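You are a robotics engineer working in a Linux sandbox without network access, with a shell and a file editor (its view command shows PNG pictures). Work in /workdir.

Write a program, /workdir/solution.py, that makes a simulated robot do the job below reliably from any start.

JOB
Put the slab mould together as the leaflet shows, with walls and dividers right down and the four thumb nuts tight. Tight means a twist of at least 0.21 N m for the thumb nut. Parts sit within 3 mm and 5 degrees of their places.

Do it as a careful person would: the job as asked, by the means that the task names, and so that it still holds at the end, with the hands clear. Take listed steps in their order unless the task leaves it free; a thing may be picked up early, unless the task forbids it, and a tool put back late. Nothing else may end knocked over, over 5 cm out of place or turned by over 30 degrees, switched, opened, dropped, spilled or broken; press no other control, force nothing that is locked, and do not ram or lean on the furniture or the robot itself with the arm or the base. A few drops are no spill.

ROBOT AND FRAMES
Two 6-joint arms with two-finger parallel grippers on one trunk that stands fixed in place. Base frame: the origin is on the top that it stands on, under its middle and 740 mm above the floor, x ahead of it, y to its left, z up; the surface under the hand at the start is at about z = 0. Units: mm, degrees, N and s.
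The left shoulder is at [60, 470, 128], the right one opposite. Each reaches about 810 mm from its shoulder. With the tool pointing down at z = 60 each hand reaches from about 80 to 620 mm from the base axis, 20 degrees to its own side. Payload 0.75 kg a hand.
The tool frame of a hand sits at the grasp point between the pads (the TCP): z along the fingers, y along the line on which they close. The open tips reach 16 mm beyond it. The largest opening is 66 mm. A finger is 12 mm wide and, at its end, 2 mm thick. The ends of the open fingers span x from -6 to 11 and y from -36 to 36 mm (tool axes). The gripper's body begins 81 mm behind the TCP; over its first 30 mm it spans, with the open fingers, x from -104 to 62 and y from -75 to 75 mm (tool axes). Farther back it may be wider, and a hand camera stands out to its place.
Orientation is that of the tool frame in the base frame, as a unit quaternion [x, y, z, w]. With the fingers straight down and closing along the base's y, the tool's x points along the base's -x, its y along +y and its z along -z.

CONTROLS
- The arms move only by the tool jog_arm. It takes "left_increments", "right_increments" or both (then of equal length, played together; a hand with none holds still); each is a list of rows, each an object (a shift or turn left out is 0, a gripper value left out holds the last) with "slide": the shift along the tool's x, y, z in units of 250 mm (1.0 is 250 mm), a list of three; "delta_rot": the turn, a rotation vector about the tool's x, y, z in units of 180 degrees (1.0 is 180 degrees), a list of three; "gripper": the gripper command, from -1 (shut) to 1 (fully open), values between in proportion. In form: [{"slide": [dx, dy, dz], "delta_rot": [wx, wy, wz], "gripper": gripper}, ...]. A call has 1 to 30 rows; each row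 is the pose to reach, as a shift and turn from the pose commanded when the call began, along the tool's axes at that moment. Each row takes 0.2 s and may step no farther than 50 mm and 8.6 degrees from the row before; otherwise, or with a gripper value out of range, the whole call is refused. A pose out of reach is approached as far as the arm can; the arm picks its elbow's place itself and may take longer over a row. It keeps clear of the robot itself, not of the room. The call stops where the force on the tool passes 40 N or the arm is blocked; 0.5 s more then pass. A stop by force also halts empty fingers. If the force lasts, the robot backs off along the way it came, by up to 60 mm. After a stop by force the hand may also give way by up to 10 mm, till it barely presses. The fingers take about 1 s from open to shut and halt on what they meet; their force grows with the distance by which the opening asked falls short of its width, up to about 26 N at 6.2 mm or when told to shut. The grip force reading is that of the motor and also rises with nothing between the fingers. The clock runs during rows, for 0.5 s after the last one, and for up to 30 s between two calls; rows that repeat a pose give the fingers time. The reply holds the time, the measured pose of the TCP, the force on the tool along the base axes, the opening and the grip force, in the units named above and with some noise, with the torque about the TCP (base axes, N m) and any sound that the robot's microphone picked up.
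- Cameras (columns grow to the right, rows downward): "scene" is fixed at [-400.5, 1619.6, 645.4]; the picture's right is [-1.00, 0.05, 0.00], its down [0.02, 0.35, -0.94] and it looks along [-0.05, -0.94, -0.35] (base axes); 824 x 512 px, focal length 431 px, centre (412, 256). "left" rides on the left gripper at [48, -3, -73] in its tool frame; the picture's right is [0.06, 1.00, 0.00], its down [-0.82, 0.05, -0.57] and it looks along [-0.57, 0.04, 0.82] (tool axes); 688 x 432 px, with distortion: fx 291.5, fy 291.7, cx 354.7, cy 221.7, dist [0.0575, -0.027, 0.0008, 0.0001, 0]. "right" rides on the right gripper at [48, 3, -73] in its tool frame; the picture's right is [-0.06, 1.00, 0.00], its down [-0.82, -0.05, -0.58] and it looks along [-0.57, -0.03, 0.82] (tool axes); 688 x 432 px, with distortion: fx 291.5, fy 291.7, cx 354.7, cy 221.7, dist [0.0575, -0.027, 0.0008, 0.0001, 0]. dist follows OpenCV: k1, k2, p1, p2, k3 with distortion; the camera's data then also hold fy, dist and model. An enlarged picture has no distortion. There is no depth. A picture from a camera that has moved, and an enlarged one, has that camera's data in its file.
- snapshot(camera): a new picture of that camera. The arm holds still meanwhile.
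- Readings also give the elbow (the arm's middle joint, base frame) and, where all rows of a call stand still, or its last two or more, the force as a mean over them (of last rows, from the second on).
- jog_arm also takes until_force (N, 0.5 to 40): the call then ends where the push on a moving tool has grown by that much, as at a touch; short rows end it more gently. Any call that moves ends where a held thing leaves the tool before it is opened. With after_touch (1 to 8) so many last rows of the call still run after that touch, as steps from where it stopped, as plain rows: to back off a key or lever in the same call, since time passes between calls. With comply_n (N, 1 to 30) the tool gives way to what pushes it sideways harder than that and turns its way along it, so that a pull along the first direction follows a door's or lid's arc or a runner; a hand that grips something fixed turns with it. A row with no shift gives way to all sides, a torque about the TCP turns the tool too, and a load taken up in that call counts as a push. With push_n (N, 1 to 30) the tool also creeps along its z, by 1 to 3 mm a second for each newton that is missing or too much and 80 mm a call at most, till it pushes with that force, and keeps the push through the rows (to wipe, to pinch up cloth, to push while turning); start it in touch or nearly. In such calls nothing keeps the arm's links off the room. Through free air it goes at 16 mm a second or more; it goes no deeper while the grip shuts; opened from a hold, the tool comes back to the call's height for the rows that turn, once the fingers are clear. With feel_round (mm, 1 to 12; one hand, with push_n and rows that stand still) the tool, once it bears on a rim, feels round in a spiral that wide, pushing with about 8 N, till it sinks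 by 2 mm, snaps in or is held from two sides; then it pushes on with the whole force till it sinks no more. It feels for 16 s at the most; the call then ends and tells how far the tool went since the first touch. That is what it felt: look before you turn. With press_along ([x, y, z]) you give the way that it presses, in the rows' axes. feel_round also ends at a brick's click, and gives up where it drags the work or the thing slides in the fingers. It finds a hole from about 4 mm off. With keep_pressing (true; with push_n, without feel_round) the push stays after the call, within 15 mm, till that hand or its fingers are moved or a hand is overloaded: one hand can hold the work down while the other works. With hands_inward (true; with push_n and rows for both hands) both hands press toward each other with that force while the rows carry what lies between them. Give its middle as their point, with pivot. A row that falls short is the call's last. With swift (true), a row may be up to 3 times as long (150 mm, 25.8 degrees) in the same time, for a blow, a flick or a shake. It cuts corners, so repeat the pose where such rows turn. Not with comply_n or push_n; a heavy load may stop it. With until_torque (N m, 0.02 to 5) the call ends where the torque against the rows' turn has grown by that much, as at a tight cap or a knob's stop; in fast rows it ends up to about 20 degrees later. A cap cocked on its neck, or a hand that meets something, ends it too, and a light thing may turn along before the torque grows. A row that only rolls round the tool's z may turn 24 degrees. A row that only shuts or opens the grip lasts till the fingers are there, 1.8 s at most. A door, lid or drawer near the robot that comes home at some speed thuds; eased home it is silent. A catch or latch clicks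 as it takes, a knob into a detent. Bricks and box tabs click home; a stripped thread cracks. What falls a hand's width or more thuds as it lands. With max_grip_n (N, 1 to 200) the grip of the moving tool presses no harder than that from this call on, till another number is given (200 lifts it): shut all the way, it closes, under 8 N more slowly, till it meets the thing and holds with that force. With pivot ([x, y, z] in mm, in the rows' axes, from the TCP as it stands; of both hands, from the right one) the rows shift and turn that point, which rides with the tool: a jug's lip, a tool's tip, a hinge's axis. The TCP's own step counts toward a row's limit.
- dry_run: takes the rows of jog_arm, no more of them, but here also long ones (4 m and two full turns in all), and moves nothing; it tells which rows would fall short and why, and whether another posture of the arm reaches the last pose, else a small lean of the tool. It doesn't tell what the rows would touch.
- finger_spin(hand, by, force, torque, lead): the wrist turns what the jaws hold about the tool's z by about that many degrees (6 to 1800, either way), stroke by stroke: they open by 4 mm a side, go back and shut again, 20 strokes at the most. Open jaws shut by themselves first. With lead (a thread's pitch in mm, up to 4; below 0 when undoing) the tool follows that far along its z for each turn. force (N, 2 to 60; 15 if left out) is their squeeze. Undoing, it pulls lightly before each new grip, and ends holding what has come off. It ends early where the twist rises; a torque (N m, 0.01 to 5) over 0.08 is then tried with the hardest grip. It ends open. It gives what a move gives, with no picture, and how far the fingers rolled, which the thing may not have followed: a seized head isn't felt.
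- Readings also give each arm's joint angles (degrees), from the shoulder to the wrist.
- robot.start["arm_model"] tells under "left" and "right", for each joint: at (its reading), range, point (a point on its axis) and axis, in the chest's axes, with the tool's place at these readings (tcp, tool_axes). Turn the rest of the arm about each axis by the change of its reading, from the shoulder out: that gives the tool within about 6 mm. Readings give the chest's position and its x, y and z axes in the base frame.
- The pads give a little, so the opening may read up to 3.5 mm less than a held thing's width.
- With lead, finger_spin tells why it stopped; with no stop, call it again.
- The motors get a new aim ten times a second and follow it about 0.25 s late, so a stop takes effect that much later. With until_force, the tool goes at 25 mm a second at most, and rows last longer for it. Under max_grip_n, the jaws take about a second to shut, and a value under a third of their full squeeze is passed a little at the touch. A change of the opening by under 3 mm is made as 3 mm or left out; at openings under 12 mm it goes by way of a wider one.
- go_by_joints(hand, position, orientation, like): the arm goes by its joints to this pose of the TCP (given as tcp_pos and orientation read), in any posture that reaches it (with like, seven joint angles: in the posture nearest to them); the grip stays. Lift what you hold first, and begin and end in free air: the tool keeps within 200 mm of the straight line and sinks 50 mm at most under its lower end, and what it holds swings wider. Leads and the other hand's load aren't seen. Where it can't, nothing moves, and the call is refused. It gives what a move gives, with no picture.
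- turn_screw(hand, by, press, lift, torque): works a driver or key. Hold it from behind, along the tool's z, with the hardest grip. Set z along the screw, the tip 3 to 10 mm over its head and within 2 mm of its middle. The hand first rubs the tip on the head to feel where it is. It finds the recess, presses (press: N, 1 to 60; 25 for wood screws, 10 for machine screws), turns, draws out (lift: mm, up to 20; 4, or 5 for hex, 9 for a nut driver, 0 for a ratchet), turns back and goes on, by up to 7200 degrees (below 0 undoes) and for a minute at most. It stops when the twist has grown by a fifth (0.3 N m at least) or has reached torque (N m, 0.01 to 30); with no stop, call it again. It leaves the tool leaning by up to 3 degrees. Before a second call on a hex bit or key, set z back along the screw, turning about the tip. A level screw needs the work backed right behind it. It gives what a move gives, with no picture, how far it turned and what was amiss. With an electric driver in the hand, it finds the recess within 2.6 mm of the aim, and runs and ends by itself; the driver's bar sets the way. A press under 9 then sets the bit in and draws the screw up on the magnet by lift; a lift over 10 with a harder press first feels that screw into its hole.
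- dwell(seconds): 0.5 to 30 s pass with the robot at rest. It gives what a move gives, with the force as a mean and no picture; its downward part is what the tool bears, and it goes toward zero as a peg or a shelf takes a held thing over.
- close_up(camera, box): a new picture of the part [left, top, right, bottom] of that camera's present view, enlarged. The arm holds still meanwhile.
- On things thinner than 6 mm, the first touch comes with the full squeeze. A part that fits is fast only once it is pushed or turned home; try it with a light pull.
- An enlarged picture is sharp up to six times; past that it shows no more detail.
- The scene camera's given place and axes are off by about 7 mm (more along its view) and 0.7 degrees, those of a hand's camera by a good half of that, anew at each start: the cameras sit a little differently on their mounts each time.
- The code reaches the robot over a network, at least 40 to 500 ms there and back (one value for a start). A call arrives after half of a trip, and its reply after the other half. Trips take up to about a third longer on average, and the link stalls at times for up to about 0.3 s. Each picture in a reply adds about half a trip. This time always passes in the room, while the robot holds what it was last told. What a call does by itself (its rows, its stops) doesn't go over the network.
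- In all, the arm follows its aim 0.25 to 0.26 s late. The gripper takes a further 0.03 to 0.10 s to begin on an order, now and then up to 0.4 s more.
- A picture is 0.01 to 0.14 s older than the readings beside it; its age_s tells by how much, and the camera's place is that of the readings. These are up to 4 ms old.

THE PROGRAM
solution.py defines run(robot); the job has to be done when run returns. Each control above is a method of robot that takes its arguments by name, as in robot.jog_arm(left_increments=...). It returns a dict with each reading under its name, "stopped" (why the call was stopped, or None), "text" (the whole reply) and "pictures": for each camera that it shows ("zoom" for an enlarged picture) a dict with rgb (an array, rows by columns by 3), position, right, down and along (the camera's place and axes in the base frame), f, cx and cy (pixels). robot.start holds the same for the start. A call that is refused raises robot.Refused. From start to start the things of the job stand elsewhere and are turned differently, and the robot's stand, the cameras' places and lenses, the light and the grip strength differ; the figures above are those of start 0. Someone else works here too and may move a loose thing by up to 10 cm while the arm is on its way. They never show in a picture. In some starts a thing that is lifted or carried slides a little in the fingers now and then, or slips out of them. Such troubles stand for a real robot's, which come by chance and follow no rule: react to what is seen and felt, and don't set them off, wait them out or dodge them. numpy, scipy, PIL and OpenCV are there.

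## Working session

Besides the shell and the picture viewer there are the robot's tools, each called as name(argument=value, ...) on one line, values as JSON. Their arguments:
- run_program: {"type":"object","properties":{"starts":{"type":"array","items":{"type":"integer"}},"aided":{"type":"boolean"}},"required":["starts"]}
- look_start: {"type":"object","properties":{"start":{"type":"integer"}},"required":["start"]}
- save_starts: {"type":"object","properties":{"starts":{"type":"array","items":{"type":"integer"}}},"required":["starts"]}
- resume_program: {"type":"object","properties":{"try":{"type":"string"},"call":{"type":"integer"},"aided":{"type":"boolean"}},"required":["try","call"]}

Start 0 reads:
clock: 0.0
left_tcp_pos: [412.8, 276.8, 217.0]
left_orientation: [0.001, 1.0, 0.003, -0.008]
left_contact_force: [0.1, 0.4, 0.6]
left_wrist_torque: [0.06, 0.0, -0.05]
left_gripper_width: 66.1
left_grasp_force: 0.0
left_joint angles: [28.7, 9.0, 0.0, 80.7, 0.2, 91.3, 28.5]
left_elbow: [153.0, 418.9, 415.0]
right_tcp_pos: [338.0, -99.6, 216.5]
right_orientation: [-0.003, 1.0, -0.007, -0.005]
right_contact_force: [-0.6, -0.3, -0.4]
right_wrist_torque: [0.04, -0.01, 0.01]
right_gripper_width: 66.1
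right_grasp_force: 0.1
right_joint angles: [53.1, 22.1, 0.0, 61.6, 0.1, 97.3, 52.7]
right_elbow: [160.9, -335.0, 384.0]
chest position: [-0.2, 0.1, 128.2]
chest axes: [[1.0, 0.0004, 0.0], [-0.0004, 1.0, 0.0], [0.0, 0.0, 1.0]]
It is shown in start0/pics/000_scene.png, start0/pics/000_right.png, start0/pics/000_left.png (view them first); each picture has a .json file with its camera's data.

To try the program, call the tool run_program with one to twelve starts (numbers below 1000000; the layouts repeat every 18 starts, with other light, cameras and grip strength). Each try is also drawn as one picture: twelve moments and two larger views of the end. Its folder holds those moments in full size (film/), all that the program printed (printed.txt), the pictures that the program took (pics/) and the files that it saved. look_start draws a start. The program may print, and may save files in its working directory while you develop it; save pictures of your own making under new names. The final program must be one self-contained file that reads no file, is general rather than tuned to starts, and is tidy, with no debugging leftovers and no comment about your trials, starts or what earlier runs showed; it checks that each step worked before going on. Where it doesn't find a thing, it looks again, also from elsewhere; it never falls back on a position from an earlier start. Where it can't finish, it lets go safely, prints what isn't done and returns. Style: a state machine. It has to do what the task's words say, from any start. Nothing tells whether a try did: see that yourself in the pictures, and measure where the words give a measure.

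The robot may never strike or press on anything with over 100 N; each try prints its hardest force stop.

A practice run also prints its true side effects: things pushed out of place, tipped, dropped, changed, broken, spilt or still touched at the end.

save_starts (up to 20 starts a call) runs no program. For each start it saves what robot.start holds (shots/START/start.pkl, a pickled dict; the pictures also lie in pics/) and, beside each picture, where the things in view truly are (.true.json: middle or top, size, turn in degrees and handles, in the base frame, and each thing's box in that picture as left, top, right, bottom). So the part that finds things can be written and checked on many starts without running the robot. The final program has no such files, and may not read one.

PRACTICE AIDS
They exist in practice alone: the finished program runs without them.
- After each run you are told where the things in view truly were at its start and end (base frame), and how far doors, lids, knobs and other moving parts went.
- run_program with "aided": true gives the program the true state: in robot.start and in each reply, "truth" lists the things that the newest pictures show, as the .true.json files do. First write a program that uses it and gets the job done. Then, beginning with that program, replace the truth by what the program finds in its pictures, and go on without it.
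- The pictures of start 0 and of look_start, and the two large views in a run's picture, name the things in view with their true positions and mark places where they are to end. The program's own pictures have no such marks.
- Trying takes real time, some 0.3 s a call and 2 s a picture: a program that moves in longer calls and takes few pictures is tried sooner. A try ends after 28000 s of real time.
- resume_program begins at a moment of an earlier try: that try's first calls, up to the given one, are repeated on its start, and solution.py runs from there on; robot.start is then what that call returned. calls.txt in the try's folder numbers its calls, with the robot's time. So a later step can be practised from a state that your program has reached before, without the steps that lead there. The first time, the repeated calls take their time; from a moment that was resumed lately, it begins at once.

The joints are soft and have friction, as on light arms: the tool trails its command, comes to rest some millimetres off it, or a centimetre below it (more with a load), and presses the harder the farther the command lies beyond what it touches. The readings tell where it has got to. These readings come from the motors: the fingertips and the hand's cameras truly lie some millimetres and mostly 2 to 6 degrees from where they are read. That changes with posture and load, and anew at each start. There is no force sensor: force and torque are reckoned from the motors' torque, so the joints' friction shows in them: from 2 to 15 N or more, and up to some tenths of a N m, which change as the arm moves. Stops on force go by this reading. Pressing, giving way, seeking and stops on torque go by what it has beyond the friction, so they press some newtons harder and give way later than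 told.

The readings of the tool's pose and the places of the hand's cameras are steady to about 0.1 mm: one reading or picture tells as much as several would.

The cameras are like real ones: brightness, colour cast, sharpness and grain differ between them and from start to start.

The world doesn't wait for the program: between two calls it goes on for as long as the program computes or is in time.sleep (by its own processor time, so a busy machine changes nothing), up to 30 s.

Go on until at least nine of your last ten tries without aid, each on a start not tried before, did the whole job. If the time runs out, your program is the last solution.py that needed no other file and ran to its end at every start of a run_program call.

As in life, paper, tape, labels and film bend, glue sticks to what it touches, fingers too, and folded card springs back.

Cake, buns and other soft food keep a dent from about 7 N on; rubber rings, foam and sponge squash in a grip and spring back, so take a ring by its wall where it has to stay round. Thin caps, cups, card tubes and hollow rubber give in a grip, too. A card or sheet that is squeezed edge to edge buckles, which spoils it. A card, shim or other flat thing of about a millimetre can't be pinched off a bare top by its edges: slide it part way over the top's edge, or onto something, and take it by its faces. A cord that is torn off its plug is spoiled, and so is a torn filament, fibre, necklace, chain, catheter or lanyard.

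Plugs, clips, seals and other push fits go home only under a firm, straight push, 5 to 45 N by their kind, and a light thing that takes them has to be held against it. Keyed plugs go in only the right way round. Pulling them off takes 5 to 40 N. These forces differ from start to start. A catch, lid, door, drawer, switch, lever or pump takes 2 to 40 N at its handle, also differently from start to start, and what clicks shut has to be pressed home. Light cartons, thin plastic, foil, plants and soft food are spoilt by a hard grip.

```bash
cd /workdir; ls -laR . | head -50; for f in start0/pics/*.json; do echo $f; cat $f; echo; done; nproc; free -g; python3 -V
```

```text
.:
total 16
drwxr-xr-x  4 agent agent 4096 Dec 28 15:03 .
drwxr-xr-x 22 root  root  4096 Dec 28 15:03 ..
drwxr-xr-x  2 agent agent 4096 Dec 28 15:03 pics
drwxr-xr-x  3 agent agent 4096 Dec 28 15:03 start0

./pics:
total 8
drwxr-xr-x 2 agent agent 4096 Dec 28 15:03 .
drwxr-xr-x 4 agent agent 4096 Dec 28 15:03 ..

./start0:
total 12
drwxr-xr-x 3 agent agent 4096 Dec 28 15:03 .
drwxr-xr-x 4 agent agent 4096 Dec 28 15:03 ..
drwxr-xr-x 2 agent agent 4096 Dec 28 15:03 pics

./start0/pics:
total 1416
drwxr-xr-x 2 agent agent   4096 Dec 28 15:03 .
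drwxr-xr-x 3 agent agent   4096 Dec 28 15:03 ..
-rw-r--r-- 1 agent agent    272 Jan  1  1970 000_left.json
-rw-r--r-- 1 agent agent 419372 Jan  1  1970 000_left.png
-rw-r--r-- 1 agent agent    274 Jan  1  1970 000_right.json
-rw-r--r-- 1 agent agent 463682 Jan  1  1970 000_right.png
-rw-r--r-- 1 agent agent    196 Jan  1  1970 000_scene.json
-rw-r--r-- 1 agent agent 539592 Jan  1  1970 000_scene.png
start0/pics/000_left.json
{"position": [365.1, 272.9, 290.5], "right": [-0.0592, 0.9982, 0.0067], "down": [0.8264, 0.0453, 0.5612], "along": [0.5599, 0.0387, -0.8276], "f": 291.5, "cx": 354.7, "cy": 221.7, "fy": 291.7, "dist": [0.0575, -0.027, 0.0008, 0.0001, 0], "model": "radial", "age_s": 0.023}
start0/pics/000_right.json
{"position": [290.6, -95.3, 290.5], "right": [0.0529, 0.9985, -0.0141], "down": [0.8236, -0.0357, 0.5662], "along": [0.5648, -0.0416, -0.8242], "f": 291.5, "cx": 354.7, "cy": 221.7, "fy": 291.7, "dist": [0.0575, -0.027, 0.0008, 0.0001, 0], "model": "radial", "age_s": 0.026}
start0/pics/000_scene.json
{"position": [-400.5, 1619.6, 645.4], "right": [-0.9985, 0.0547, 0.0], "down": [0.0191, 0.3485, -0.9371], "along": [-0.0513, -0.9357, -0.349], "f": 431.4, "cx": 412.0, "cy": 256.0, "age_s": 0.035}
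2
               total        used        free      shared  buff/cache   available
Mem:               3           0           3           0           0           3
Swap:              0           0           0
Python 3.13.15
```

View /workdir/start0/pics/000_scene.png

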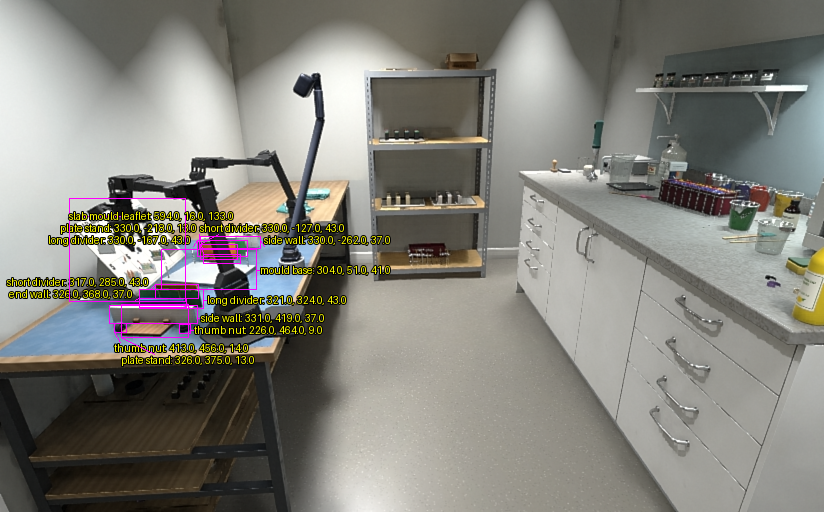

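View /workdir/start0/pics/000_right.png

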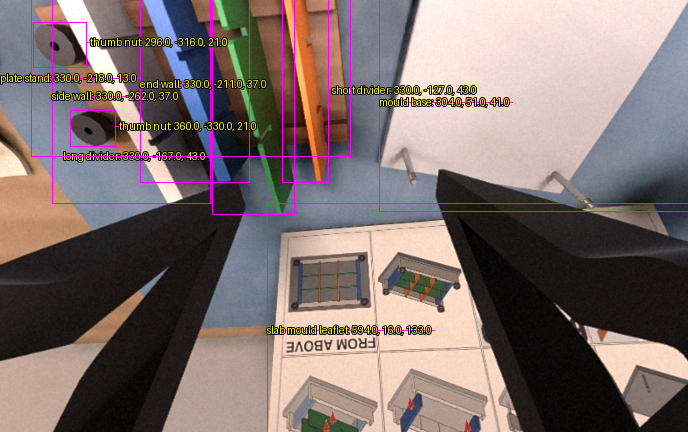

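View /workdir/start0/pics/000_left.png

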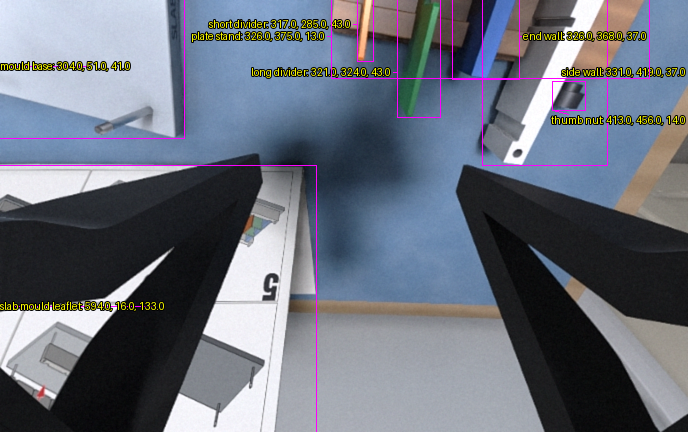

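save_starts(starts=[0,1,2,3,4,5,6,7,8,9,10,11,12,13,14,15,16,17])

```text
shots/0: start.pkl, pics/000_scene.true.json, pics/000_right.true.json, pics/000_left.true.json
shots/1: start.pkl, pics/000_scene.true.json, pics/000_right.true.json, pics/000_left.true.json
shots/2: start.pkl, pics/000_scene.true.json, pics/000_right.true.json, pics/000_left.true.json
shots/3: start.pkl, pics/000_scene.true.json, pics/000_right.true.json, pics/000_left.true.json
shots/4: start.pkl, pics/000_scene.true.json, pics/000_right.true.json, pics/000_left.true.json
shots/5: start.pkl, pics/000_scene.true.json, pics/000_right.true.json, pics/000_left.true.json
shots/6: start.pkl, pics/000_scene.true.json, pics/000_right.true.json, pics/000_left.true.json
shots/7: start.pkl, pics/000_scene.true.json, pics/000_right.true.json, pics/000_left.true.json
shots/8: start.pkl, pics/000_scene.true.json, pics/000_right.true.json, pics/000_left.true.json
shots/9: start.pkl, pics/000_scene.true.json, pics/000_right.true.json, pics/000_left.true.json
shots/10: start.pkl, pics/000_scene.true.json, pics/000_right.true.json, pics/000_left.true.json
shots/11: start.pkl, pics/000_scene.true.json, pics/000_right.true.json, pics/000_left.true.json
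shots/12: start.pkl, pics/000_scene.true.json, pics/000_right.true.json, pics/000_left.true.json
shots/13: start.pkl, pics/000_scene.true.json, pics/000_right.true.json, pics/000_left.true.json
shots/14: start.pkl, pics/000_scene.true.json, pics/000_right.true.json, pics/000_left.true.json
shots/15: start.pkl, pics/000_scene.true.json, pics/000_right.true.json, pics/000_left.true.json
shots/16: start.pkl, pics/000_scene.true.json, pics/000_right.true.json, pics/000_left.true.json
shots/17: start.pkl, pics/000_scene.true.json, pics/000_right.true.json, pics/000_left.true.json
```

```bash
cd /workdir; ls -R shots | head -40; cat shots/0/pics/*.true.json
```

```text
shots:
0
1
10
11
12
13
14
15
16
17
2
3
4
5
6
7
8
9

shots/0:
pics
start.pkl

shots/0/pics:
000_left.json
000_left.png
000_left.true.json
000_right.json
000_right.png
000_right.true.json
000_scene.json
000_scene.png
000_scene.true.json

shots/1:
pics
start.pkl

shots/1/pics:
{"time_s": 0.0, "things": [{"name": "mould base", "centre": [304.0, 51.0, 41.0], "size": [280.0, 190.0, 82.0], "yaw": 166.0, "tilt": 0, "foot_top_z": [0.0, 82.0], "box": [-9, -8, 184, 138]}, {"name": "side wall", "centre": [331.0, 419.0, 37.0], "size": [256.0, 16.0, 50.0], "yaw": 174.0, "tilt": 0, "foot_top_z": [12.0, 62.0], "box": [482, -8, 607, 165]}, {"name": "end wall", "centre": [326.0, 368.0, 37.0], "size": [142.0, 12.0, 50.0], "yaw": 174.0, "tilt": 0, "foot_top_z": [12.0, 62.0], "box": [452, -8, 519, 79]}, {"name": "long divider", "centre": [321.0, 324.0, 43.0], "size": [202.0, 4.0, 62.0], "yaw": 174.0, "tilt": 0, "foot_top_z": [12.0, 74.0], "box": [397, -7, 440, 117]}, {"name": "short divider", "centre": [317.0, 285.0, 43.0], "size": [142.0, 4.0, 62.0], "yaw": 174.0, "tilt": 0, "foot_top_z": [12.0, 74.0], "box": [357, -7, 373, 61]},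 {"name": "side wall", "centre": [330.0, -262.0, 37.0], "size": [256.0, 16.0, 50.0], "yaw": 0.0, "tilt": 0, "foot_top_z": [12.0, 62.0]}, {"name": "end wall", "centre": [330.0, -211.0, 37.0], "size": [142.0, 12.0, 50.0], "yaw": 0.0, "tilt": 0, "foot_top_z": [12.0, 62.0]}, {"name": "long divider", "centre": [330.0, -167.0, 43.0], "size": [202.0, 4.0, 62.0], "yaw": 0.0, "tilt": 0, "foot_top_z": [12.0, 74.0]}, {"name": "short divider", "centre": [330.0, -127.0, 43.0], "size": [142.0, 4.0, 62.0], "yaw": 0.0, "tilt": 0, "foot_top_z": [12.0, 74.0]}, {"name": "thumb nut", "centre": [226.0, 464.0, 9.0], "size": [28.0, 28.0, 18.0], "yaw": 49.0, "tilt": 180, "foot_top_z": [0.0, 18.0]}, {"name": "thumb nut", "centre": [296.0, -316.0, 21.0], "size": [28.0, 28.0, 18.0], "yaw": 90.0, "tilt": 0, "foot_top_z": [12.0, 30.0]}, {"name": "thumb nut", "centre": [413.0, 456.0, 14.0], "size": [28.0, 28.0, 18.0], "yaw": 82.0, "tilt": 90, "foot_top_z": [-4.0, 31.0], "box": [552, 81, 585, 110]}, {"name": "thumb nut", "centre": [360.0, -330.0, 21.0], "size": [28.0, 28.0, 18.0], "yaw": -160.0, "tilt": 0, "foot_top_z": [12.0, 30.0]}, {"name": "plate stand", "centre": [330.0, -218.0, 13.0], "size": [230.0, 120.0, 26.0], "yaw": -90.0, "tilt": 0, "foot_top_z": [0.0, 26.0]}, {"name": "plate stand", "centre": [326.0, 375.0, 13.0], "size": [230.0, 120.0, 26.0], "yaw": -96.0, "tilt": 0, "foot_top_z": [0.0, 26.0], "box": [331, -7, 649, 78]}, {"name": "slab mould leaflet", "centre": [594.0, 16.0, 133.0], "size": [420.0, 193.0, 265.0], "yaw": -88.0, "tilt": 0, "foot_top_z": [0.0, 265.0], "box": [-9, 165, 316, 451]}]}{"time_s": 0.0, "things": [{"name": "mould base", "centre": [304.0, 51.0, 41.0], "size": [280.0, 190.0, 82.0], "yaw": 166.0, "tilt": 0, "foot_top_z": [0.0, 82.0], "box": [379, -7, 697, 211]}, {"name":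 "side wall", "centre": [331.0, 419.0, 37.0], "size": [256.0, 16.0, 50.0], "yaw": 174.0, "tilt": 0, "foot_top_z": [12.0, 62.0]}, {"name": "end wall", "centre": [326.0, 368.0, 37.0], "size": [142.0, 12.0, 50.0], "yaw": 174.0, "tilt": 0, "foot_top_z": [12.0, 62.0]}, {"name": "long divider", "centre": [321.0, 324.0, 43.0], "size": [202.0, 4.0, 62.0], "yaw": 174.0, "tilt": 0, "foot_top_z": [12.0, 74.0]}, {"name": "short divider", "centre": [317.0, 285.0, 43.0], "size": [142.0, 4.0, 62.0], "yaw": 174.0, "tilt": 0, "foot_top_z": [12.0, 74.0]}, {"name": "side wall", "centre": [330.0, -262.0, 37.0], "size": [256.0, 16.0, 50.0], "yaw": 0.0, "tilt": 0, "foot_top_z": [12.0, 62.0], "box": [52, -8, 210, 203]}, {"name": "end wall", "centre": [330.0, -211.0, 37.0], "size": [142.0, 12.0, 50.0], "yaw": 0.0, "tilt": 0, "foot_top_z": [12.0, 62.0], "box": [140, -8, 249, 182]}, {"name": "long divider", "centre": [330.0, -167.0, 43.0], "size": [202.0, 4.0, 62.0], "yaw": 0.0, "tilt": 0, "foot_top_z": [12.0, 74.0], "box": [212, -8, 294, 214]}, {"name": "short divider", "centre": [330.0, -127.0, 43.0], "size": [142.0, 4.0, 62.0], "yaw": 0.0, "tilt": 0, "foot_top_z": [12.0, 74.0], "box": [282, -7, 328, 182]}, {"name": "thumb nut", "centre": [226.0, 464.0, 9.0], "size": [28.0, 28.0, 18.0], "yaw": 49.0, "tilt": 180, "foot_top_z": [0.0, 18.0]}, {"name": "thumb nut", "centre": [296.0, -316.0, 21.0], "size": [28.0, 28.0, 18.0], "yaw": 90.0, "tilt": 0, "foot_top_z": [12.0, 30.0], "box": [33, 22, 86, 67]}, {"name": "thumb nut", "centre": [413.0, 456.0, 14.0], "size": [28.0, 28.0, 18.0], "yaw": 82.0, "tilt": 90, "foot_top_z": [-4.0, 31.0]}, {"name": "thumb nut", "centre": [360.0, -330.0, 21.0], "size": [28.0, 28.0, 18.0], "yaw": -160.0, "tilt": 0, "foot_top_z": [12.0, 30.0], "box": [70, 110, 115, 146]},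 {"name": "plate stand", "centre": [330.0, -218.0, 13.0], "size": [230.0, 120.0, 26.0], "yaw": -90.0, "tilt": 0, "foot_top_z": [0.0, 26.0], "box": [31, -7, 350, 156]}, {"name": "plate stand", "centre": [326.0, 375.0, 13.0], "size": [230.0, 120.0, 26.0], "yaw": -96.0, "tilt": 0, "foot_top_z": [0.0, 26.0]}, {"name": "slab mould leaflet", "centre": [594.0, 16.0, 133.0], "size": [420.0, 193.0, 265.0], "yaw": -88.0, "tilt": 0, "foot_top_z": [0.0, 265.0], "box": [267, 203, 693, 452]}]}{"time_s": 0.0, "things": [{"name": "mould base", "centre": [304.0, 51.0, 41.0], "size": [280.0, 190.0, 82.0], "yaw": 166.0, "tilt": 0, "foot_top_z": [0.0, 82.0], "box": [161, 249, 256, 289]}, {"name": "side wall", "centre": [331.0, 419.0, 37.0], "size": [256.0, 16.0, 50.0], "yaw": 174.0, "tilt": 0, "foot_top_z": [12.0, 62.0], "box": [109, 305, 197, 323]}, {"name": "end wall", "centre": [326.0, 368.0, 37.0], "size": [142.0, 12.0, 50.0], "yaw": 174.0, "tilt": 0, "foot_top_z": [12.0, 62.0], "box": [139, 298, 186, 307]}, {"name": "long divider", "centre": [321.0, 324.0, 43.0], "size": [202.0, 4.0, 62.0], "yaw": 174.0, "tilt": 0, "foot_top_z": [12.0, 74.0], "box": [139, 289, 203, 308]}, {"name": "short divider", "centre": [317.0, 285.0, 43.0], "size": [142.0, 4.0, 62.0], "yaw": 174.0, "tilt": 0, "foot_top_z": [12.0, 74.0], "box": [155, 284, 198, 298]}, {"name": "side wall", "centre": [330.0, -262.0, 37.0], "size": [256.0, 16.0, 50.0], "yaw": 0.0, "tilt": 0, "foot_top_z": [12.0, 62.0], "box": [199, 236, 260, 248]}, {"name": "end wall", "centre": [330.0, -211.0, 37.0], "size": [142.0, 12.0, 50.0], "yaw": 0.0, "tilt": 0, "foot_top_z": [12.0, 62.0]}, {"name": "long divider", "centre": [330.0, -167.0, 43.0], "size": [202.0, 4.0, 62.0], "yaw": 0.0, "tilt": 0, "foot_top_z": [12.0, 74.0], "box": [197, 240, 247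, 256]}, {"name": "short divider", "centre": [330.0, -127.0, 43.0], "size": [142.0, 4.0, 62.0], "yaw": 0.0, "tilt": 0, "foot_top_z": [12.0, 74.0], "box": [200, 244, 237, 259]}, {"name": "thumb nut", "centre": [226.0, 464.0, 9.0], "size": [28.0, 28.0, 18.0], "yaw": 49.0, "tilt": 180, "foot_top_z": [0.0, 18.0], "box": [179, 324, 190, 333]}, {"name": "thumb nut", "centre": [296.0, -316.0, 21.0], "size": [28.0, 28.0, 18.0], "yaw": 90.0, "tilt": 0, "foot_top_z": [12.0, 30.0]}, {"name": "thumb nut", "centre": [413.0, 456.0, 14.0], "size": [28.0, 28.0, 18.0], "yaw": 82.0, "tilt": 90, "foot_top_z": [-4.0, 31.0], "box": [114, 323, 126, 332]}, {"name": "thumb nut", "centre": [360.0, -330.0, 21.0], "size": [28.0, 28.0, 18.0], "yaw": -160.0, "tilt": 0, "foot_top_z": [12.0, 30.0]}, {"name": "plate stand", "centre": [330.0, -218.0, 13.0], "size": [230.0, 120.0, 26.0], "yaw": -90.0, "tilt": 0, "foot_top_z": [0.0, 26.0], "box": [203, 254, 240, 263]}, {"name": "plate stand", "centre": [326.0, 375.0, 13.0], "size": [230.0, 120.0, 26.0], "yaw": -96.0, "tilt": 0, "foot_top_z": [0.0, 26.0], "box": [121, 304, 188, 337]}, {"name": "slab mould leaflet", "centre": [594.0, 16.0, 133.0], "size": [420.0, 193.0, 265.0], "yaw": -88.0, "tilt": 0, "foot_top_z": [0.0, 265.0], "box": [69, 198, 185, 301]}]}
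```

```bash
cd /workdir; cat > tab.py <<'E'
import json,pickle
for s in range(18):
    t=json.load(open(f'shots/{s}/pics/000_scene.true.json'))['things']
    st=pickle.load(open(f'shots/{s}/start.pkl','rb'))
    print('== start',s, st['left_tcp_pos'], st['right_tcp_pos'])
    out=[]
    for o in t:
        n=''.join(w[0] for w in o['name'].split())
        out.append(f"{n}{[int(v) for v in o['centre']]}y{int(o['yaw'])}"+(f"t{o['tilt']}" if o['tilt'] else ''))
    print(' '.join(out).replace(', ',','))
    print(set((o['name'],tuple(o['size'])) for o in t)-set((o['name'],tuple(o['size'])) for o in json.load(open(f'shots/0/pics/000_scene.true.json'))['things']))
E
python3 tab.py; python3 -c "
import pickle
st=pickle.load(open('shots/0/start.pkl','rb'))
for k,v in st.items():
    if k=='pictures':
        for c,p in v.items(): print(c,{a:(b if a!='rgb' else b.shape) for a,b in p.items()})
    else: print(k,repr(v))
"; pip list 2>/dev/null
```

```text
== start 0 [412.8, 276.8, 217.0] [338.0, -99.6, 216.5]
mb[304,51,41]y166 sw[331,419,37]y174 ew[326,368,37]y174 ld[321,324,43]y174 sd[317,285,43]y174 sw[330,-262,37]y0 ew[330,-211,37]y0 ld[330,-167,43]y0 sd[330,-127,43]y0 tn[226,464,9]y49t180 tn[296,-316,21]y90 tn[413,456,14]y82t90 tn[360,-330,21]y-160 ps[330,-218,13]y-90 ps[326,375,13]y-96 sml[594,16,133]y-88
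set()
== start 1 [326.3, 133.3, 217.1] [275.6, -85.4, 255.3]
mb[291,17,41]y-28 sw[330,352,37]y-180 ew[330,301,37]y-180 ld[330,257,43]y-180 sd[330,217,43]y-180 sw[331,-319,37]y-4 ew[335,-268,37]y-4 ld[338,-224,43]y-4 sd[341,-184,43]y-4 tn[272,399,21]y146 tn[283,-385,21]y12 tn[364,406,21]y90 tn[361,-375,21]y86 ps[330,308,13]y-90 sml[592,57,133]y-90 ps[334,-275,13]y-94
set()
== start 2 [335.9, 104.8, 215.9] [323.5, -140.3, 216.9]
mb[248,-26,41]y-173 sw[278,330,37]y169 ew[269,280,37]y169 ld[261,237,43]y169 sd[253,198,43]y169 sw[283,-325,37]y0 ew[283,-274,37]y0 ld[283,-230,43]y0 sd[283,-190,43]y0 tn[249,-379,21]y90 tn[322,377,21]y79 tn[330,-378,21]y67 ps[283,-281,13]y-90 sml[542,-32,133]y-89 ps[270,287,13]y-101
set()
== start 3 [437.9, 327.4, 216.3] [395.7, -469.0, 211.4]
stopped None
text 'clock: 0.0\nleft_tcp_pos: [412.8, 276.8, 217.0]\nleft_orientation: [0.001, 1.0, 0.003, -0.008]\nleft_contact_force: [0.1, 0.4, 0.6]\nleft_wrist_torque: [0.06, 0.0, -0.05]\nleft_gripper_width: 66.1\nleft_grasp_force: 0.0\nleft_joint angles: [28.7, 9.0, 0.0, 80.7, 0.2, 91.3, 28.5]\nleft_elbow: [153.0, 418.9, 415.0]\nright_tcp_pos: [338.0, -99.6, 216.5]\nright_orientation: [-0.003, 1.0, -0.007, -0.005]\nright_contact_force: [-0.6, -0.3, -0.4]\nright_wrist_torque: [0.04, -0.01, 0.01]\nright_gripper_width: 66.1\nright_grasp_force: 0.1\nright_joint angles: [53.1, 22.1, 0.0, 61.6, 0.1, 97.3, 52.7]\nright_elbow: [160.9, -335.0, 384.0]\nchest position: [-0.2, 0.1, 128.2]\nchest axes: [[1.0, 0.0004, 0.0], [-0.0004, 1.0, 0.0], [0.0, 0.0, 1.0]]'
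clock 0.0
left_tcp_pos [412.8, 276.8, 217.0]
left_orientation [0.001, 1.0, 0.003, -0.008]
left_contact_force [0.1, 0.4, 0.6]
left_wrist_torque [0.06, 0.0, -0.05]
left_gripper_width 66.1
left_grasp_force 0.0
left_joint angles [28.7, 9.0, 0.0, 80.7, 0.2, 91.3, 28.5]
left_elbow [153.0, 418.9, 415.0]
right_tcp_pos [338.0, -99.6, 216.5]
right_orientation [-0.003, 1.0, -0.007, -0.005]
right_contact_force [-0.6, -0.3, -0.4]
right_wrist_torque [0.04, -0.01, 0.01]
right_gripper_width 66.1
right_grasp_force 0.1
right_joint angles [53.1, 22.1, 0.0, 61.6, 0.1, 97.3, 52.7]
right_elbow [160.9, -335.0, 384.0]
chest position [-0.2, 0.1, 128.2]
chest axes [[1.0, 0.0004, 0.0], [-0.0004, 1.0, 0.0], [0.0, 0.0, 1.0]]
scene {'position': array([-400.5, 1619.6,  645.4]), 'right': array([-0.9985,  0.0547,  0.    ]), 'down': array([ 0.0191,  0.3485, -0.9371]), 'along': array([-0.0513, -0.9357, -0.349 ]), 'f': 431.4, 'cx': 412.0, 'cy': 256.0, 'age_s': 0.035, 'rgb': (512, 824, 3)}
right {'position': array([290.6, -95.3, 290.5]), 'right': array([ 0.0529,  0.9985, -0.0141]), 'down': array([ 0.8236, -0.0357,  0.5662]), 'along': array([ 0.5648, -0.0416, -0.8242]), 'f': 291.5, 'cx': 354.7, 'cy': 221.7, 'fy': 291.7, 'dist': array([ 0.0575, -0.027 ,  0.0008,  0.0001,  0.    ]), 'model': 'radial', 'age_s': 0.026, 'rgb': (432, 688, 3)}
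left {'position': array([365.1, 272.9, 290.5]), 'right': array([-0.0592,  0.9982,  0.0067]), 'down': array([0.8264, 0.0453, 0.5612]), 'along': array([ 0.5599,  0.0387, -0.8276]), 'f': 291.5, 'cx': 354.7, 'cy': 221.7, 'fy': 291.7, 'dist': array([ 0.0575, -0.027 ,  0.0008,  0.0001,  0.    ]), 'model': 'radial', 'age_s': 0.023, 'rgb': (432, 688, 3)}
arm_model {'left': {'at': [28.67, 9.03, 0.0, 80.65, 0.16, 91.31, 28.52], 'range': [[-175.0, 175.0], [-104.0, 70.0], [0.0, 0.0], [2.0, 178.0], [-175.0, 175.0], [-105.0, 126.0], [-175.0, 175.0]], 'point': [[60.0, 470.0, -48.0], [60.0, 470.0, 0.0], [60.0, 470.0, 0.0], [152.9, 419.2, 287.0], [328.4, 323.2, 288.1], [416.1, 275.3, 288.6], [414.4, 275.9, 183.9]], 'axis': [[0.0, 0.0, -1.0], [0.4798, 0.8774, 0.0], [0.0, 0.0, 0.0], [0.4798, 0.8774, 0.0], [-0.8774, 0.4798, -0.0055], [0.4798, 0.8774, -0.0027], [0.0166, -0.006, 0.9998]], 'slides': [False, False, False, False, False, False, False], 'tcp': [412.9, 276.4, 88.9], 'tool_axes': [[-0.9999, 0.0019, 0.0158], [0.002, 1.0, 0.0059], [-0.0158, 0.006, -0.9999]]}, 'right': {'at': [53.1, 22.13, 0.0, 61.61, 0.05, 97.25, 52.74], 'range': [[-175.0, 175.0], [-104.0, 70.0], [0.0, 0.0], [2.0, 178.0], [-175.0, 175.0], [-105.0, 126.0], [-175.0, 175.0]], 'point': [[60.0, -470.0, -48.0], [60.0, -470.0, 0.0], [60.0, -470.0, 0.0], [161.0, -335.5, 255.5], [280.3, -176.5, 277.3], [340.0, -97.1, 288.3], [338.9, -98.4, 183.5]], 'axis': [[0.0, 0.0, 1.0], [-0.7997, 0.6005, 0.0], [0.0, 0.0, 0.0], [-0.7997, 0.6005, 0.0], [0.5969, 0.7949, 0.1092], [-0.7997, 0.6004, 0.0009], [-0.011, -0.0132, -0.9999]], 'slides': [False, False, False, False, False, False, False], 'tcp': [337.9, -99.7, 88.5], 'tool_axes': [[-0.9999, -0.0056, 0.0103], [-0.0057, 0.9999, -0.0132], [-0.0102, -0.0132, -0.9999]]}}Traceback (most recent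 call last):
  File "/workdir/tab.py", line 9, in <module>
    out.append(f"{n}{[int(v) for v in o['centre']]}y{int(o['yaw'])}"+(f"t{o['tilt']}" if o['tilt'] else ''))
                                                         ~^^^^^^^
KeyError: 'yaw'
```

```bash
cd /workdir; cat > tab.py <<'E'
import json,pickle
for s in range(3,18):
    seen={}
    for c in ('scene','left','right'):
        for o in json.load(open(f'shots/{s}/pics/000_{c}.true.json'))['things']:
            seen[(o['name'],tuple(o.get('centre',[0])))]=o
    st=pickle.load(open(f'shots/{s}/start.pkl','rb'))
    print('== start',s, st['left_tcp_pos'], st['right_tcp_pos'], st['pictures']['scene']['position'], st['chest position'])
    out=[]
    for o in seen.values():
        n=''.join(w[0] for w in o['name'].split())
        if n in('ew','ld'): continue
        out.append(f"{n}{[int(v) for v in o['centre']]}y{o.get('yaw','-')}"+(f"t{o['tilt']}" if o.get('tilt') else ''))
    print(' '.join(out).replace(', ',',').replace('.0',''))
E
python3 tab.py; python3 -c "import cv2,scipy,numpy;print(cv2.__version__,scipy.__version__,numpy.__version__)"; python3 -c "import matplotlib" ; which gcc g++
```

```text
== start 3 [437.9, 327.4, 216.3] [395.7, -469.0, 211.4] [-453.5 1550.5  774.2] [0.0, -0.1, 128.0]
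mb[220,65,41]y-85 sw[280,391,37]y-178 sd[284,256,43]y-178 sw[276,-266,37]y3 sd[269,-131,43]y3 tn[199,466,14]y-110t90 tn[282,448,21]y-151 fc[261,-507,20]y- sml[520,136,133]y-95 ps[281,347,13]y-88 ps[274,-222,13]y-87
== start 4 [303.1, 182.1, 281.2] [327.7, -130.0, 257.0] [-717.6 1862.5  950.9] [0.1, 0.0, 128.1]
mb[288,29,41]y-165 sw[336,350,37]y177 sd[329,216,43]y177 sw[330,-312,37]y0 sd[330,-177,43]y0 tn[315,439,14]y164t90 tn[296,-366,21]y90 tn[373,403,21]y87 tn[369,-382,21]y-172 ps[330,-268,13]y-90 ps[334,306,13]y-93 sml[589,32,133]y-90
== start 5 [358.9, 213.3, 217.6] [326.9, -133.2, 216.8] [-747.7 1206.3 1340.2] [-0.2, 0.1, 128.1]
mb[295,24,41]y149 sw[348,358,37]y177 sd[341,223,43]y177 sw[330,-309,37]y-3 sd[336,-174,43]y-3 tn[332,445,14]y-4t90 tn[316,-363,21]y158 tn[385,410,21]y87 ps[346,314,13]y-93 ps[332,-265,13]y-93 sml[578,102,133]y-90
== start 6 [327.4, 131.6, 256.9] [340.4, -92.5, 237.5] [ -163.8 -1506.3   596.7] [0.2, 0.2, 128.0]
mb[275,30,41]y-166 sw[336,358,37]y165 sd[302,227,43]y165 sw[328,-318,37]y-6 sd[343,-184,43]y-6 tn[317,419,21]y75 tn[287,-435,9]y144t180 tn[374,437,14]y164t90 tn[356,-376,21]y84 ps[333,-275,13]y-96 sml[587,3,133]y-88 ps[325,315,13]y-105
== start 7 [333.4, 112.6, 216.7] [331.8, -118.5, 216.3] [-1373.    711.3  1528.2] [-0.1, 0.0, 128.1]
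mb[250,19,41]y16 sw[245,337,37]y-173 sd[261,203,43]y-173 sw[280,-312,37]y0 sd[280,-177,43]y0 tn[244,375,21]y-156 tn[262,-371,21]y66 tn[312,412,14]y-83t90 tn[314,-366,21]y90 sml[531,68,133]y-89 ps[280,-268,13]y-90 ps[250,293,13]y-83
== start 8 [321.8, 143.5, 217.4] [338.6, -100.3, 216.5] [-566.6 1573.1  689.8] [0.0, -0.0, 127.9]
mb[276,23,41]y-163 sw[317,344,37]y167 sd[287,212,43]y167 sw[330,-312,37]y0 sd[330,-177,43]y0 tn[272,415,21]y78 tn[372,379,21]y-45 tn[383,-373,21]y92 ps[330,-268,13]y-90 ps[307,301,13]y-103 sml[595,-28,133]y-90
== start 9 [328.0, 128.2, 257.5] [324.5, -138.5, 257.2] [-260.6 1501.   800.9] [0.0, -0.1, 128.0]
mb[292,-19,41]y-1 sw[320,352,37]y178 sd[315,218,43]y178 sw[325,-299,37]y-4 sd[334,-165,43]y-4 tn[279,397,21]y-33 tn[287,-351,21]y86 tn[439,434,9]y168t180 tn[364,-348,21]y-2 ps[328,-256,13]y-94 ps[318,308,13]y-92 sml[588,-7,133]y-90
== start 10 [271.9, 226.8, 323.8] [288.3, -17.4, 215.6] [-366.4 1668.1  637.4] [0.2, -0.2, 127.9]
mb[314,116,41]y-99 sw[332,459,37]y170 sd[309,326,43]y170 sw[330,-212,37]y0 sd[330,-77,43]y0 tn[307,518,21]y80 tn[252,-269,14]y93t90 tn[375,523,21]y-20 tn[375,-279,21]y-92 ps[330,-168,13]y-90 ps[324,416,13]y-100 sml[593,213,133]y-90
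== start 11 [368.0, 195.9, 217.5] [272.1, -95.6, 266.5] [-962.8 -965.7 1504.3] [-0.1, 0.0, 127.9]
mb[226,-1,41]y17 sw[276,351,37]y172 sd[258,217,43]y172 sw[294,-316,37]y10 sd[270,-183,43]y10 tn[304,429,13]y0t59 tn[270,-375,21]y100 tn[362,404,14]y82t90 tn[337,-363,21]y100 ps[270,307,13]y-98 sml[546,15,133]y-85 ps[286,-273,13]y-80
== start 12 [318.7, 151.8, 217.6] [269.5, -103.2, 268.7] [-650.8 1577.5  542.8] [-0.0, 0.2, 128.0]
mb[255,-28,41]y-174 sw[333,339,37]y-179 sd[336,204,43]y-179 sw[330,-312,37]y0 sd[330,-177,43]y0 tn[318,377,21]y-93 tn[296,-366,21]y90 tn[367,394,21]y91 tn[333,-441,9]y106t180 ps[334,295,13]y-89 ps[330,-268,13]y-90 sml[596,54,133]y-89
== start 13 [322.3, 142.5, 216.3] [319.4, -149.5, 215.9] [ -241.9 -1462.7   771.4] [-0.2, -0.3, 128.0]
mb[308,13,41]y-94 sw[327,342,37]y176 sd[317,208,43]y176 sw[334,-317,37]y-1 sd[336,-182,43]y-1 tn[300,442,14]y-179t90 tn[223,-368,9]y164t180 tn[365,394,21]y86 tn[368,-371,21]y89 ps[335,-273,13]y-91 ps[324,298,13]y-94 sml[575,21,133]y-83
== start 14 [309.9, 169.9, 257.7] [375.1, -183.0, 217.4] [-579.7 1853.6  883.1] [0.1, -0.0, 127.9]
mb[221,13,41]y-16 sw[274,335,37]y-177 sd[282,200,43]y-177 sw[282,-294,37]y3 sd[276,-159,43]y3 tn[231,378,21]y20 tn[167,-388,9]y-142t180 tn[305,391,21]y93 tn[356,-359,13]y27t53 ps[280,-250,13]y-87 sml[519,-9,133]y-94 ps[277,291,13]y-87
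== start 15 [330.0, 123.2, 217.2] [329.7, -123.2, 216.9] [-220.2 1495.4  735.8] [-0.0, 0.0, 128.0]
mb[254,18,41]y-100 sw[335,357,37]y179 sd[332,222,43]y179 sw[330,-312,37]y0 sd[330,-177,43]y0 tn[294,438,14]y20t66 tn[370,410,21]y89 tn[403,-403,14]y-99t90 ps[330,-268,13]y-90 ps[334,313,13]y-91 sml[575,69,133]y-92
== start 16 [322.6, 141.7, 217.5] [341.9, -87.7, 245.2] [-509.3 1845.   949.5] [-0.1, -0.1, 128.0]
mb[224,17,41]y-177 sw[269,350,37]y-174 sd[282,215,43]y-174 sw[278,-313,37]y-4 sd[286,-178,43]y-4 tn[240,411,21]y145 tn[296,422,21]y-143 tn[332,-353,21]y171 sml[524,-66,133]y-91 ps[274,306,13]y-84 ps[281,-269,13]y-94
== start 17 [283.1, 212.6, 299.8] [343.7, -77.3, 215.6] [-268.1 1585.7  687.5] [-0.2, 0.1, 127.9]
mb[277,62,41]y157 sw[300,409,37]y179 sd[297,274,43]y179 sw[330,-262,37]y0 sd[330,-127,43]y0 tn[296,464,21]y-114 tn[293,-303,21]y-46 tn[349,493,13]y-13t50 tn[402,-302,11]y80t18 ps[330,-218,13]y-90 sml[574,17,133]y-93 ps[299,365,13]y-91
4.12.0 1.16.1 2.3.5Traceback (most recent call last):
  File "<string>", line 1, in <module>
    import matplotlib
ModuleNotFoundError: No module named 'matplotlib'
which: no gcc in (/usr/local/sbin:/usr/local/bin:/usr/sbin:/usr/bin:/sbin:/bin)
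which: no g++ in (/usr/local/sbin:/usr/local/bin:/usr/sbin:/usr/bin:/sbin:/bin)
```

```bash
cd /workdir; cat > solution.py <<'E'
import numpy as np, os, sys, pickle
from scipy.spatial.transform import Rotation as Rot
DOWN=np.array([[-1.,0,0],[0,1,0],[0,0,-1]])
def ori(yaw=0,pitch=0):
    return Rot.from_euler('z',yaw,degrees=True).as_matrix()@Rot.from_euler('y',-pitch,degrees=True).as_matrix()@DOWN
class A:
    def __init__(s,robot,h):
        s.r=robot;s.h=h;s.p=np.array(robot.start[h+'_tcp_pos']);s.R=Rot.from_quat(robot.start[h+'_orientation']).as_matrix()
    def go(s,p,R,**k):
        p=np.array(p,float);d=s.R.T@(p-s.p);w=Rot.from_matrix(s.R.T@R).as_rotvec(degrees=True)
        n=int(max(np.linalg.norm(d)/30,np.linalg.norm(w)/8,1))+1
        rows=[dict(slide=list(d*i/n/250),delta_rot=list(w*i/n/180)) for i in range(1,n+1)]
        r=s.r.jog_arm(**{s.h+'_increments':rows},**k)
        s.p=p;s.R=R
        m=np.array(r[s.h+'_tcp_pos']);Rm=Rot.from_quat(r[s.h+'_orientation']).as_matrix()
        print(s.h,'cmd',p,'err',(m-p).round(1),Rot.from_matrix(Rm@R.T).as_rotvec(degrees=True).round(1),r['stopped'],list(r['pictures']),r[s.h+'_joint angles'],r[s.h+'_contact_force'],r['clock'])
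        return r
def run(robot):
    print(os.getcwd(),os.listdir('.'),os.path.exists('/workdir/tab.py'),sys.version)
    print([a for a in dir(robot) if not a.startswith('_')])
    L=A(robot,'left');R=A(robot,'right')
    r=R.go([400,0,270],ori(0,25))
    print(r['text']); print(r.keys())
    r=robot.snapshot(camera='right');print(r['text']);print(r.keys());print(r.get('truth'))
    r=robot.close_up(camera='right',box=[100,0,600,320]);print(r['text'])
    r=R.go([420,10,240],ori(0,50))
    r=robot.snapshot(camera='right')
    for b in ([130,0,380,160],[330,0,580,160],[130,110,380,270],[330,110,580,270]):
        robot.close_up(camera='right',box=b)
    r=R.go([300,50,250],ori(0,-15))
    robot.snapshot(camera='right')
    r=R.go([330,-220,220],ori(0,-15))
    robot.snapshot(camera='right')
    r=R.go([330,-150,160],ori(-90,0))
    robot.snapshot(camera='right')
    r=L.go([330,370,220],ori(0,-15))
    robot.snapshot(camera='left')
    r=L.go([330,400,160],ori(90,0))
    robot.snapshot(camera='left')
    robot.close_up(camera='scene',box=[90,230,270,345])
E
```

```text
(no output)
```

run_program(starts=[0], aided=true)

```text
start 0: the program ran to its end; ended at 25 s after 20 calls; force stops 0; side effects: none; picture: runs/002_start0/film.png
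truly, at the start (base frame, mm): mould base middle [304.0, 51.0, 41.0], turned 166.0 degrees; side wall middle [331.0, 419.0, 37.0], turned 174.0 degrees; end wall middle [326.0, 368.0, 37.0], turned 174.0 degrees; long divider middle [321.0, 324.0, 43.0], turned 174.0 degrees; short divider middle [317.0, 285.0, 43.0], turned 174.0 degrees; side wall middle [330.0, -262.0, 37.0], turned 0.0 degrees; end wall middle [330.0, -211.0, 37.0], turned 0.0 degrees; long divider middle [330.0, -167.0, 43.0], turned 0.0 degrees; short divider middle [330.0, -127.0, 43.0], turned 0.0 degrees; thumb nut middle [226.0, 464.0, 9.0], turned 49.0 degrees; thumb nut middle [296.0, -316.0, 21.0], turned 90.0 degrees; thumb nut middle [413.0, 456.0, 14.0], turned 82.0 degrees; thumb nut middle [360.0, -330.0, 21.0], turned -160.0 degrees; plate stand middle [330.0, -218.0, 13.0], turned -90.0 degrees; plate stand middle [326.0, 375.0, 13.0], turned -96.0 degrees; slab mould leaflet middle [594.0, 16.0, 133.0], turned -88.0 degrees
truly, at the end (base frame, mm): mould base middle [304.0, 51.0, 41.0], turned 166.0 degrees; side wall middle [331.0, 419.0, 37.0], turned 174.0 degrees; end wall middle [326.0, 368.0, 37.0], turned 174.0 degrees; long divider middle [321.0, 324.0, 43.0], turned 174.0 degrees; short divider middle [317.0, 285.0, 43.0], turned 174.0 degrees; side wall middle [330.0, -262.0, 37.0], turned 0.0 degrees; end wall middle [330.0, -211.0, 37.0], turned 0.0 degrees; long divider middle [330.0, -167.0, 43.0], turned 0.0 degrees; short divider middle [330.0, -127.0, 43.0], turned 0.0 degrees; thumb nut middle [226.0, 464.0, 9.0], turned 49.0 degrees; thumb nut middle [296.0, -316.0, 21.0], turned 90.0 degrees; thumb nut middle [413.0, 456.0, 14.0], turned 82.0 degrees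; thumb nut middle [360.0, -330.0, 21.0], turned -160.0 degrees; plate stand middle [326.0, 375.0, 13.0], turned -96.0 degrees; plate stand middle [330.0, -218.0, 13.0], turned -90.0 degrees; slab mould leaflet middle [594.0, 16.0, 133.0], turned -88.0 degrees
2.0, 12.0, 50.0], 'yaw': 174.0, 'tilt': 0, 'foot_top_z': [12.0, 62.0]}, {'name': 'long divider', 'centre': [321.0, 324.0, 43.0], 'size': [202.0, 4.0, 62.0], 'yaw': 174.0, 'tilt': 0, 'foot_top_z': [12.0, 74.0]}, {'name': 'short divider', 'centre': [317.0, 285.0, 43.0], 'size': [142.0, 4.0, 62.0], 'yaw': 174.0, 'tilt': 0, 'foot_top_z': [12.0, 74.0]}, {'name': 'side wall', 'centre': [330.0, -262.0, 37.0], 'size': [256.0, 16.0, 50.0], 'yaw': 0.0, 'tilt': 0, 'foot_top_z': [12.0, 62.0]}, {'name': 'end wall', 'centre': [330.0, -211.0, 37.0], 'size': [142.0, 12.0, 50.0], 'yaw': 0.0, 'tilt': 0, 'foot_top_z': [12.0, 62.0]}, {'name': 'long divider', 'centre': [330.0, -167.0, 43.0], 'size': [202.0, 4.0, 62.0], 'yaw': 0.0, 'tilt': 0, 'foot_top_z': [12.0, 74.0]}, {'name': 'short divider', 'centre': [330.0, -127.0, 43.0], 'size': [142.0, 4.0, 62.0], 'yaw': 0.0, 'tilt': 0, 'foot_top_z': [12.0, 74.0]}, {'name': 'thumb nut', 'centre': [226.0, 464.0, 9.0], 'size': [28.0, 28.0, 18.0], 'yaw': 49.0, 'tilt': 180, 'foot_top_z': [0.0, 18.0]}, {'name': 'thumb nut', 'centre': [413.0, 456.0, 14.0], 'size': [28.0, 28.0, 18.0], 'yaw': 82.0, 'tilt': 90, 'foot_top_z': [-4.0, 31.0]}, {'name': 'plate stand', 'centre': [326.0, 375.0, 13.0], 'size': [230.0, 120.0, 26.0], 'yaw': -96.0, 'tilt': 0, 'foot_top_z': [0.0, 26.0]}, {'name': 'slab mould leaflet', 'centre': [594.0, 16.0, 133.0], 'size': [420.0, 193.0, 265.0], 'yaw': -88.0, 'tilt': 0, 'foot_top_z': [0.0, 265.0]}, {'name': 'plate stand', 'centre': [330.0, -218.0, 13.0], 'size': [230.0, 120.0, 26.0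], 'yaw': -90.0, 'tilt': 0, 'foot_top_z': [0.0, 26.0]}]
1.38 times; it has an f, cx and cy of its own
right cmd [420.  10. 240.] err [-21.1 -26.  -27.2] [-0.9  7.4  0.1] None [] [65.9, 29.6, 0.0, 60.3, -40.1, 74.7, 71.0] [8.2, 18.3, 2.7] 4.6
right cmd [300.  50. 250.] err [ 43.8 -49.9 -13.6] [  0.  -29.4   0.1] None [] [63.5, 47.6, 0.0, 13.9, -13.7, 111.4, 57.6] [-3.0, -5.6, -0.3] 9.4
right cmd [ 330. -220.  220.] err [ 54.9 -49.7  -1.5] [ -0.2 -28.4  -0.1] None [] [35.8, -2.9, 0.0, 96.4, -8.2, 75.9, 37.1] [8.8, 6.8, 2.9] 12.9
right cmd [ 330. -150.  160.] err [ 82.9 -53.3   9.7] [  0.5 -28.7  -0. ] None [] [45.8, 3.9, 0.0, 101.2, -24.0, 56.2, 146.0] [-6.2, -6.6, -1.6] 17.1
left cmd [330. 370. 220.] err [ 4.1 -2.3 -1.9] [-0.1 -0.4 -0.2] None [] [17.4, -3.6, 0.0, 97.4, 4.5, 100.2, 17.5] [10.5, -4.4, 1.4] 19.6
left cmd [330. 400. 160.] err [ 1.3 -0.5 -0.9] [-0.3  0.   0. ] None [] [14.3, -13.3, 0.0, 117.7, 0.5, 75.4, 104.1] [10.1, -1.5, 3.1] 23.4
```

```bash
cd /workdir/runs/002_start0; ls . pics film; cut -c1-400 printed.txt | grep -v "^\[{'name" | head -50; cut -c1-200 calls.txt
```

```text
.:
calls.txt
film
film.png
pics
printed.txt
solution.py

film:
00_0s.png
01_0s.png
02_6s.png
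03_6s.png
04_6s.png
05_13s.png
06_13s.png
07_20s.png
08_20s.png
09_20s.png
10_25s.png
11_25s.png

pics:
000_left.json
000_left.png
000_right.json
000_right.png
000_scene.json
000_scene.png
002_right.json
002_right.png
003_zoom.json
003_zoom.png
005_right.json
005_right.png
006_zoom.json
006_zoom.png
008_zoom.json
008_zoom.png
009_zoom.json
009_zoom.png
010_zoom.json
010_zoom.png
012_right.json
012_right.png
015_right.json
015_right.png
017_right.json
017_right.png
020_left.json
020_left.png
022_left.json
022_left.png
023_zoom.json
023_zoom.png
/workdir/runs/002_start0 ['.link', 'solution.py', 'printed.txt', 'pics'] True 3.13.15 (main, Aug  5 2026, 12:25:43) [GCC 15.3.0]
['Refused', 'start']
right cmd [400.   0. 270.] err [-16.5 -27.  -10.9] [ 0.2  6.7 -0.1] None [] [59.5, 45.2, 0.0, 14.5, -16.6, 109.9, 52.5] [-2.7, -6.5, -0.5] 1.6
clock: 1.6
left_tcp_pos: [412.9, 276.7, 217.0]
left_orientation: [0.001, 1.0, 0.003, -0.008]
left_contact_force: [0.0, -0.1, 0.4]
left_wrist_torque: [0.01, 0.03, 0.03]
left_gripper_width: 66.1
left_grasp_force: 0.0
left_joint angles: [28.7, 9.0, 0.0, 80.7, 0.2, 91.3, 28.5]
left_elbow: [153.0, 418.9, 415.0]
right_tcp_pos: [383.5, -27.0, 259.1]
right_orientation: [0.001, 0.987, 0.002, 0.159]
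right_contact_force: [-2.7, -6.5, -0.5]
right_wrist_torque: [0.27, -0.12, 0.11]
right_gripper_width: 66.1
right_grasp_force: 0.0
right_joint angles: [59.5, 45.2, 0.0, 14.5, -16.6, 109.9, 52.5]
right_elbow: [189.0, -251.0, 297.1]
right hand out of reach, approached as far as the arm can: row 4 (row 4: the arm is stretched; short by 11.0 mm and 2.0 degrees)
right joints allow a turn about the tool's z of: [120.0, -220.0]
chest position: [-0.2, 0.1, 128.2]
chest axes: [[1.0, 0.0, 0.0], [0.0, 1.0, 0.0], [0.0, 0.0, 1.0]]
dict_keys(['stopped', 'text', 'clock', 'left_tcp_pos', 'left_orientation', 'left_contact_force', 'left_wrist_torque', 'left_gripper_width', 'left_grasp_force', 'left_joint angles', 'left_elbow', 'right_tcp_pos', 'right_orientation', 'right_contact_force', 'right_wrist_torque', 'right_gripper_width', 'right_grasp_force', 'right_joint angles', 'right_elbow', 'right hand out of reach, approached as f
taken
dict_keys(['stopped', 'text', 'taken', 'truth', 'pictures'])
1.38 times; it has an f, cx and cy of its own
right cmd [420.  10. 240.] err [-21.1 -26.  -27.2] [-0.9  7.4  0.1] None [] [65.9, 29.6, 0.0, 60.3, -40.1, 74.7, 71.0] [8.2, 18.3, 2.7] 4.6
right cmd [300.  50. 250.] err [ 43.8 -49.9 -13.6] [  0.  -29.4   0.1] None [] [63.5, 47.6, 0.0, 13.9, -13.7, 111.4, 57.6] [-3.0, -5.6, -0.3] 9.4
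right cmd [ 330. -220.  220.] err [ 54.9 -49.7  -1.5] [ -0.2 -28.4  -0.1] None [] [35.8, -2.9, 0.0, 96.4, -8.2, 75.9, 37.1] [8.8, 6.8, 2.9] 12.9
right cmd [ 330. -150.  160.] err [ 82.9 -53.3   9.7] [  0.5 -28.7  -0. ] None [] [45.8, 3.9, 0.0, 101.2, -24.0, 56.2, 146.0] [-6.2, -6.6, -1.6] 17.1
left cmd [330. 370. 220.] err [ 4.1 -2.3 -1.9] [-0.1 -0.4 -0.2] None [] [17.4, -3.6, 0.0, 97.4, 4.5, 100.2, 17.5] [10.5, -4.4, 1.4] 19.6
left cmd [330. 400. 160.] err [ 1.3 -0.5 -0.9] [-0.3  0.   0. ] None [] [14.3, -13.3, 0.0, 117.7, 0.5, 75.4, 104.1] [10.1, -1.5, 3.1] 23.4
1 1.6 s jog_arm
2 2.0 s snapshot
3 2.6 s close_up
4 4.6 s jog_arm
5 5.0 s snapshot
6 5.5 s close_up
7 6.1 s close_up
8 6.7 s close_up
9 7.3 s close_up
10 9.4 s jog_arm
11 9.7 s snapshot
12 12.9 s jog_arm
13 13.3 s snapshot
14 17.1 s jog_arm
15 17.5 s snapshot
16 19.6 s jog_arm
17 19.9 s snapshot
18 23.4 s jog_arm
19 23.8 s snapshot
20 24.4 s close_up
```

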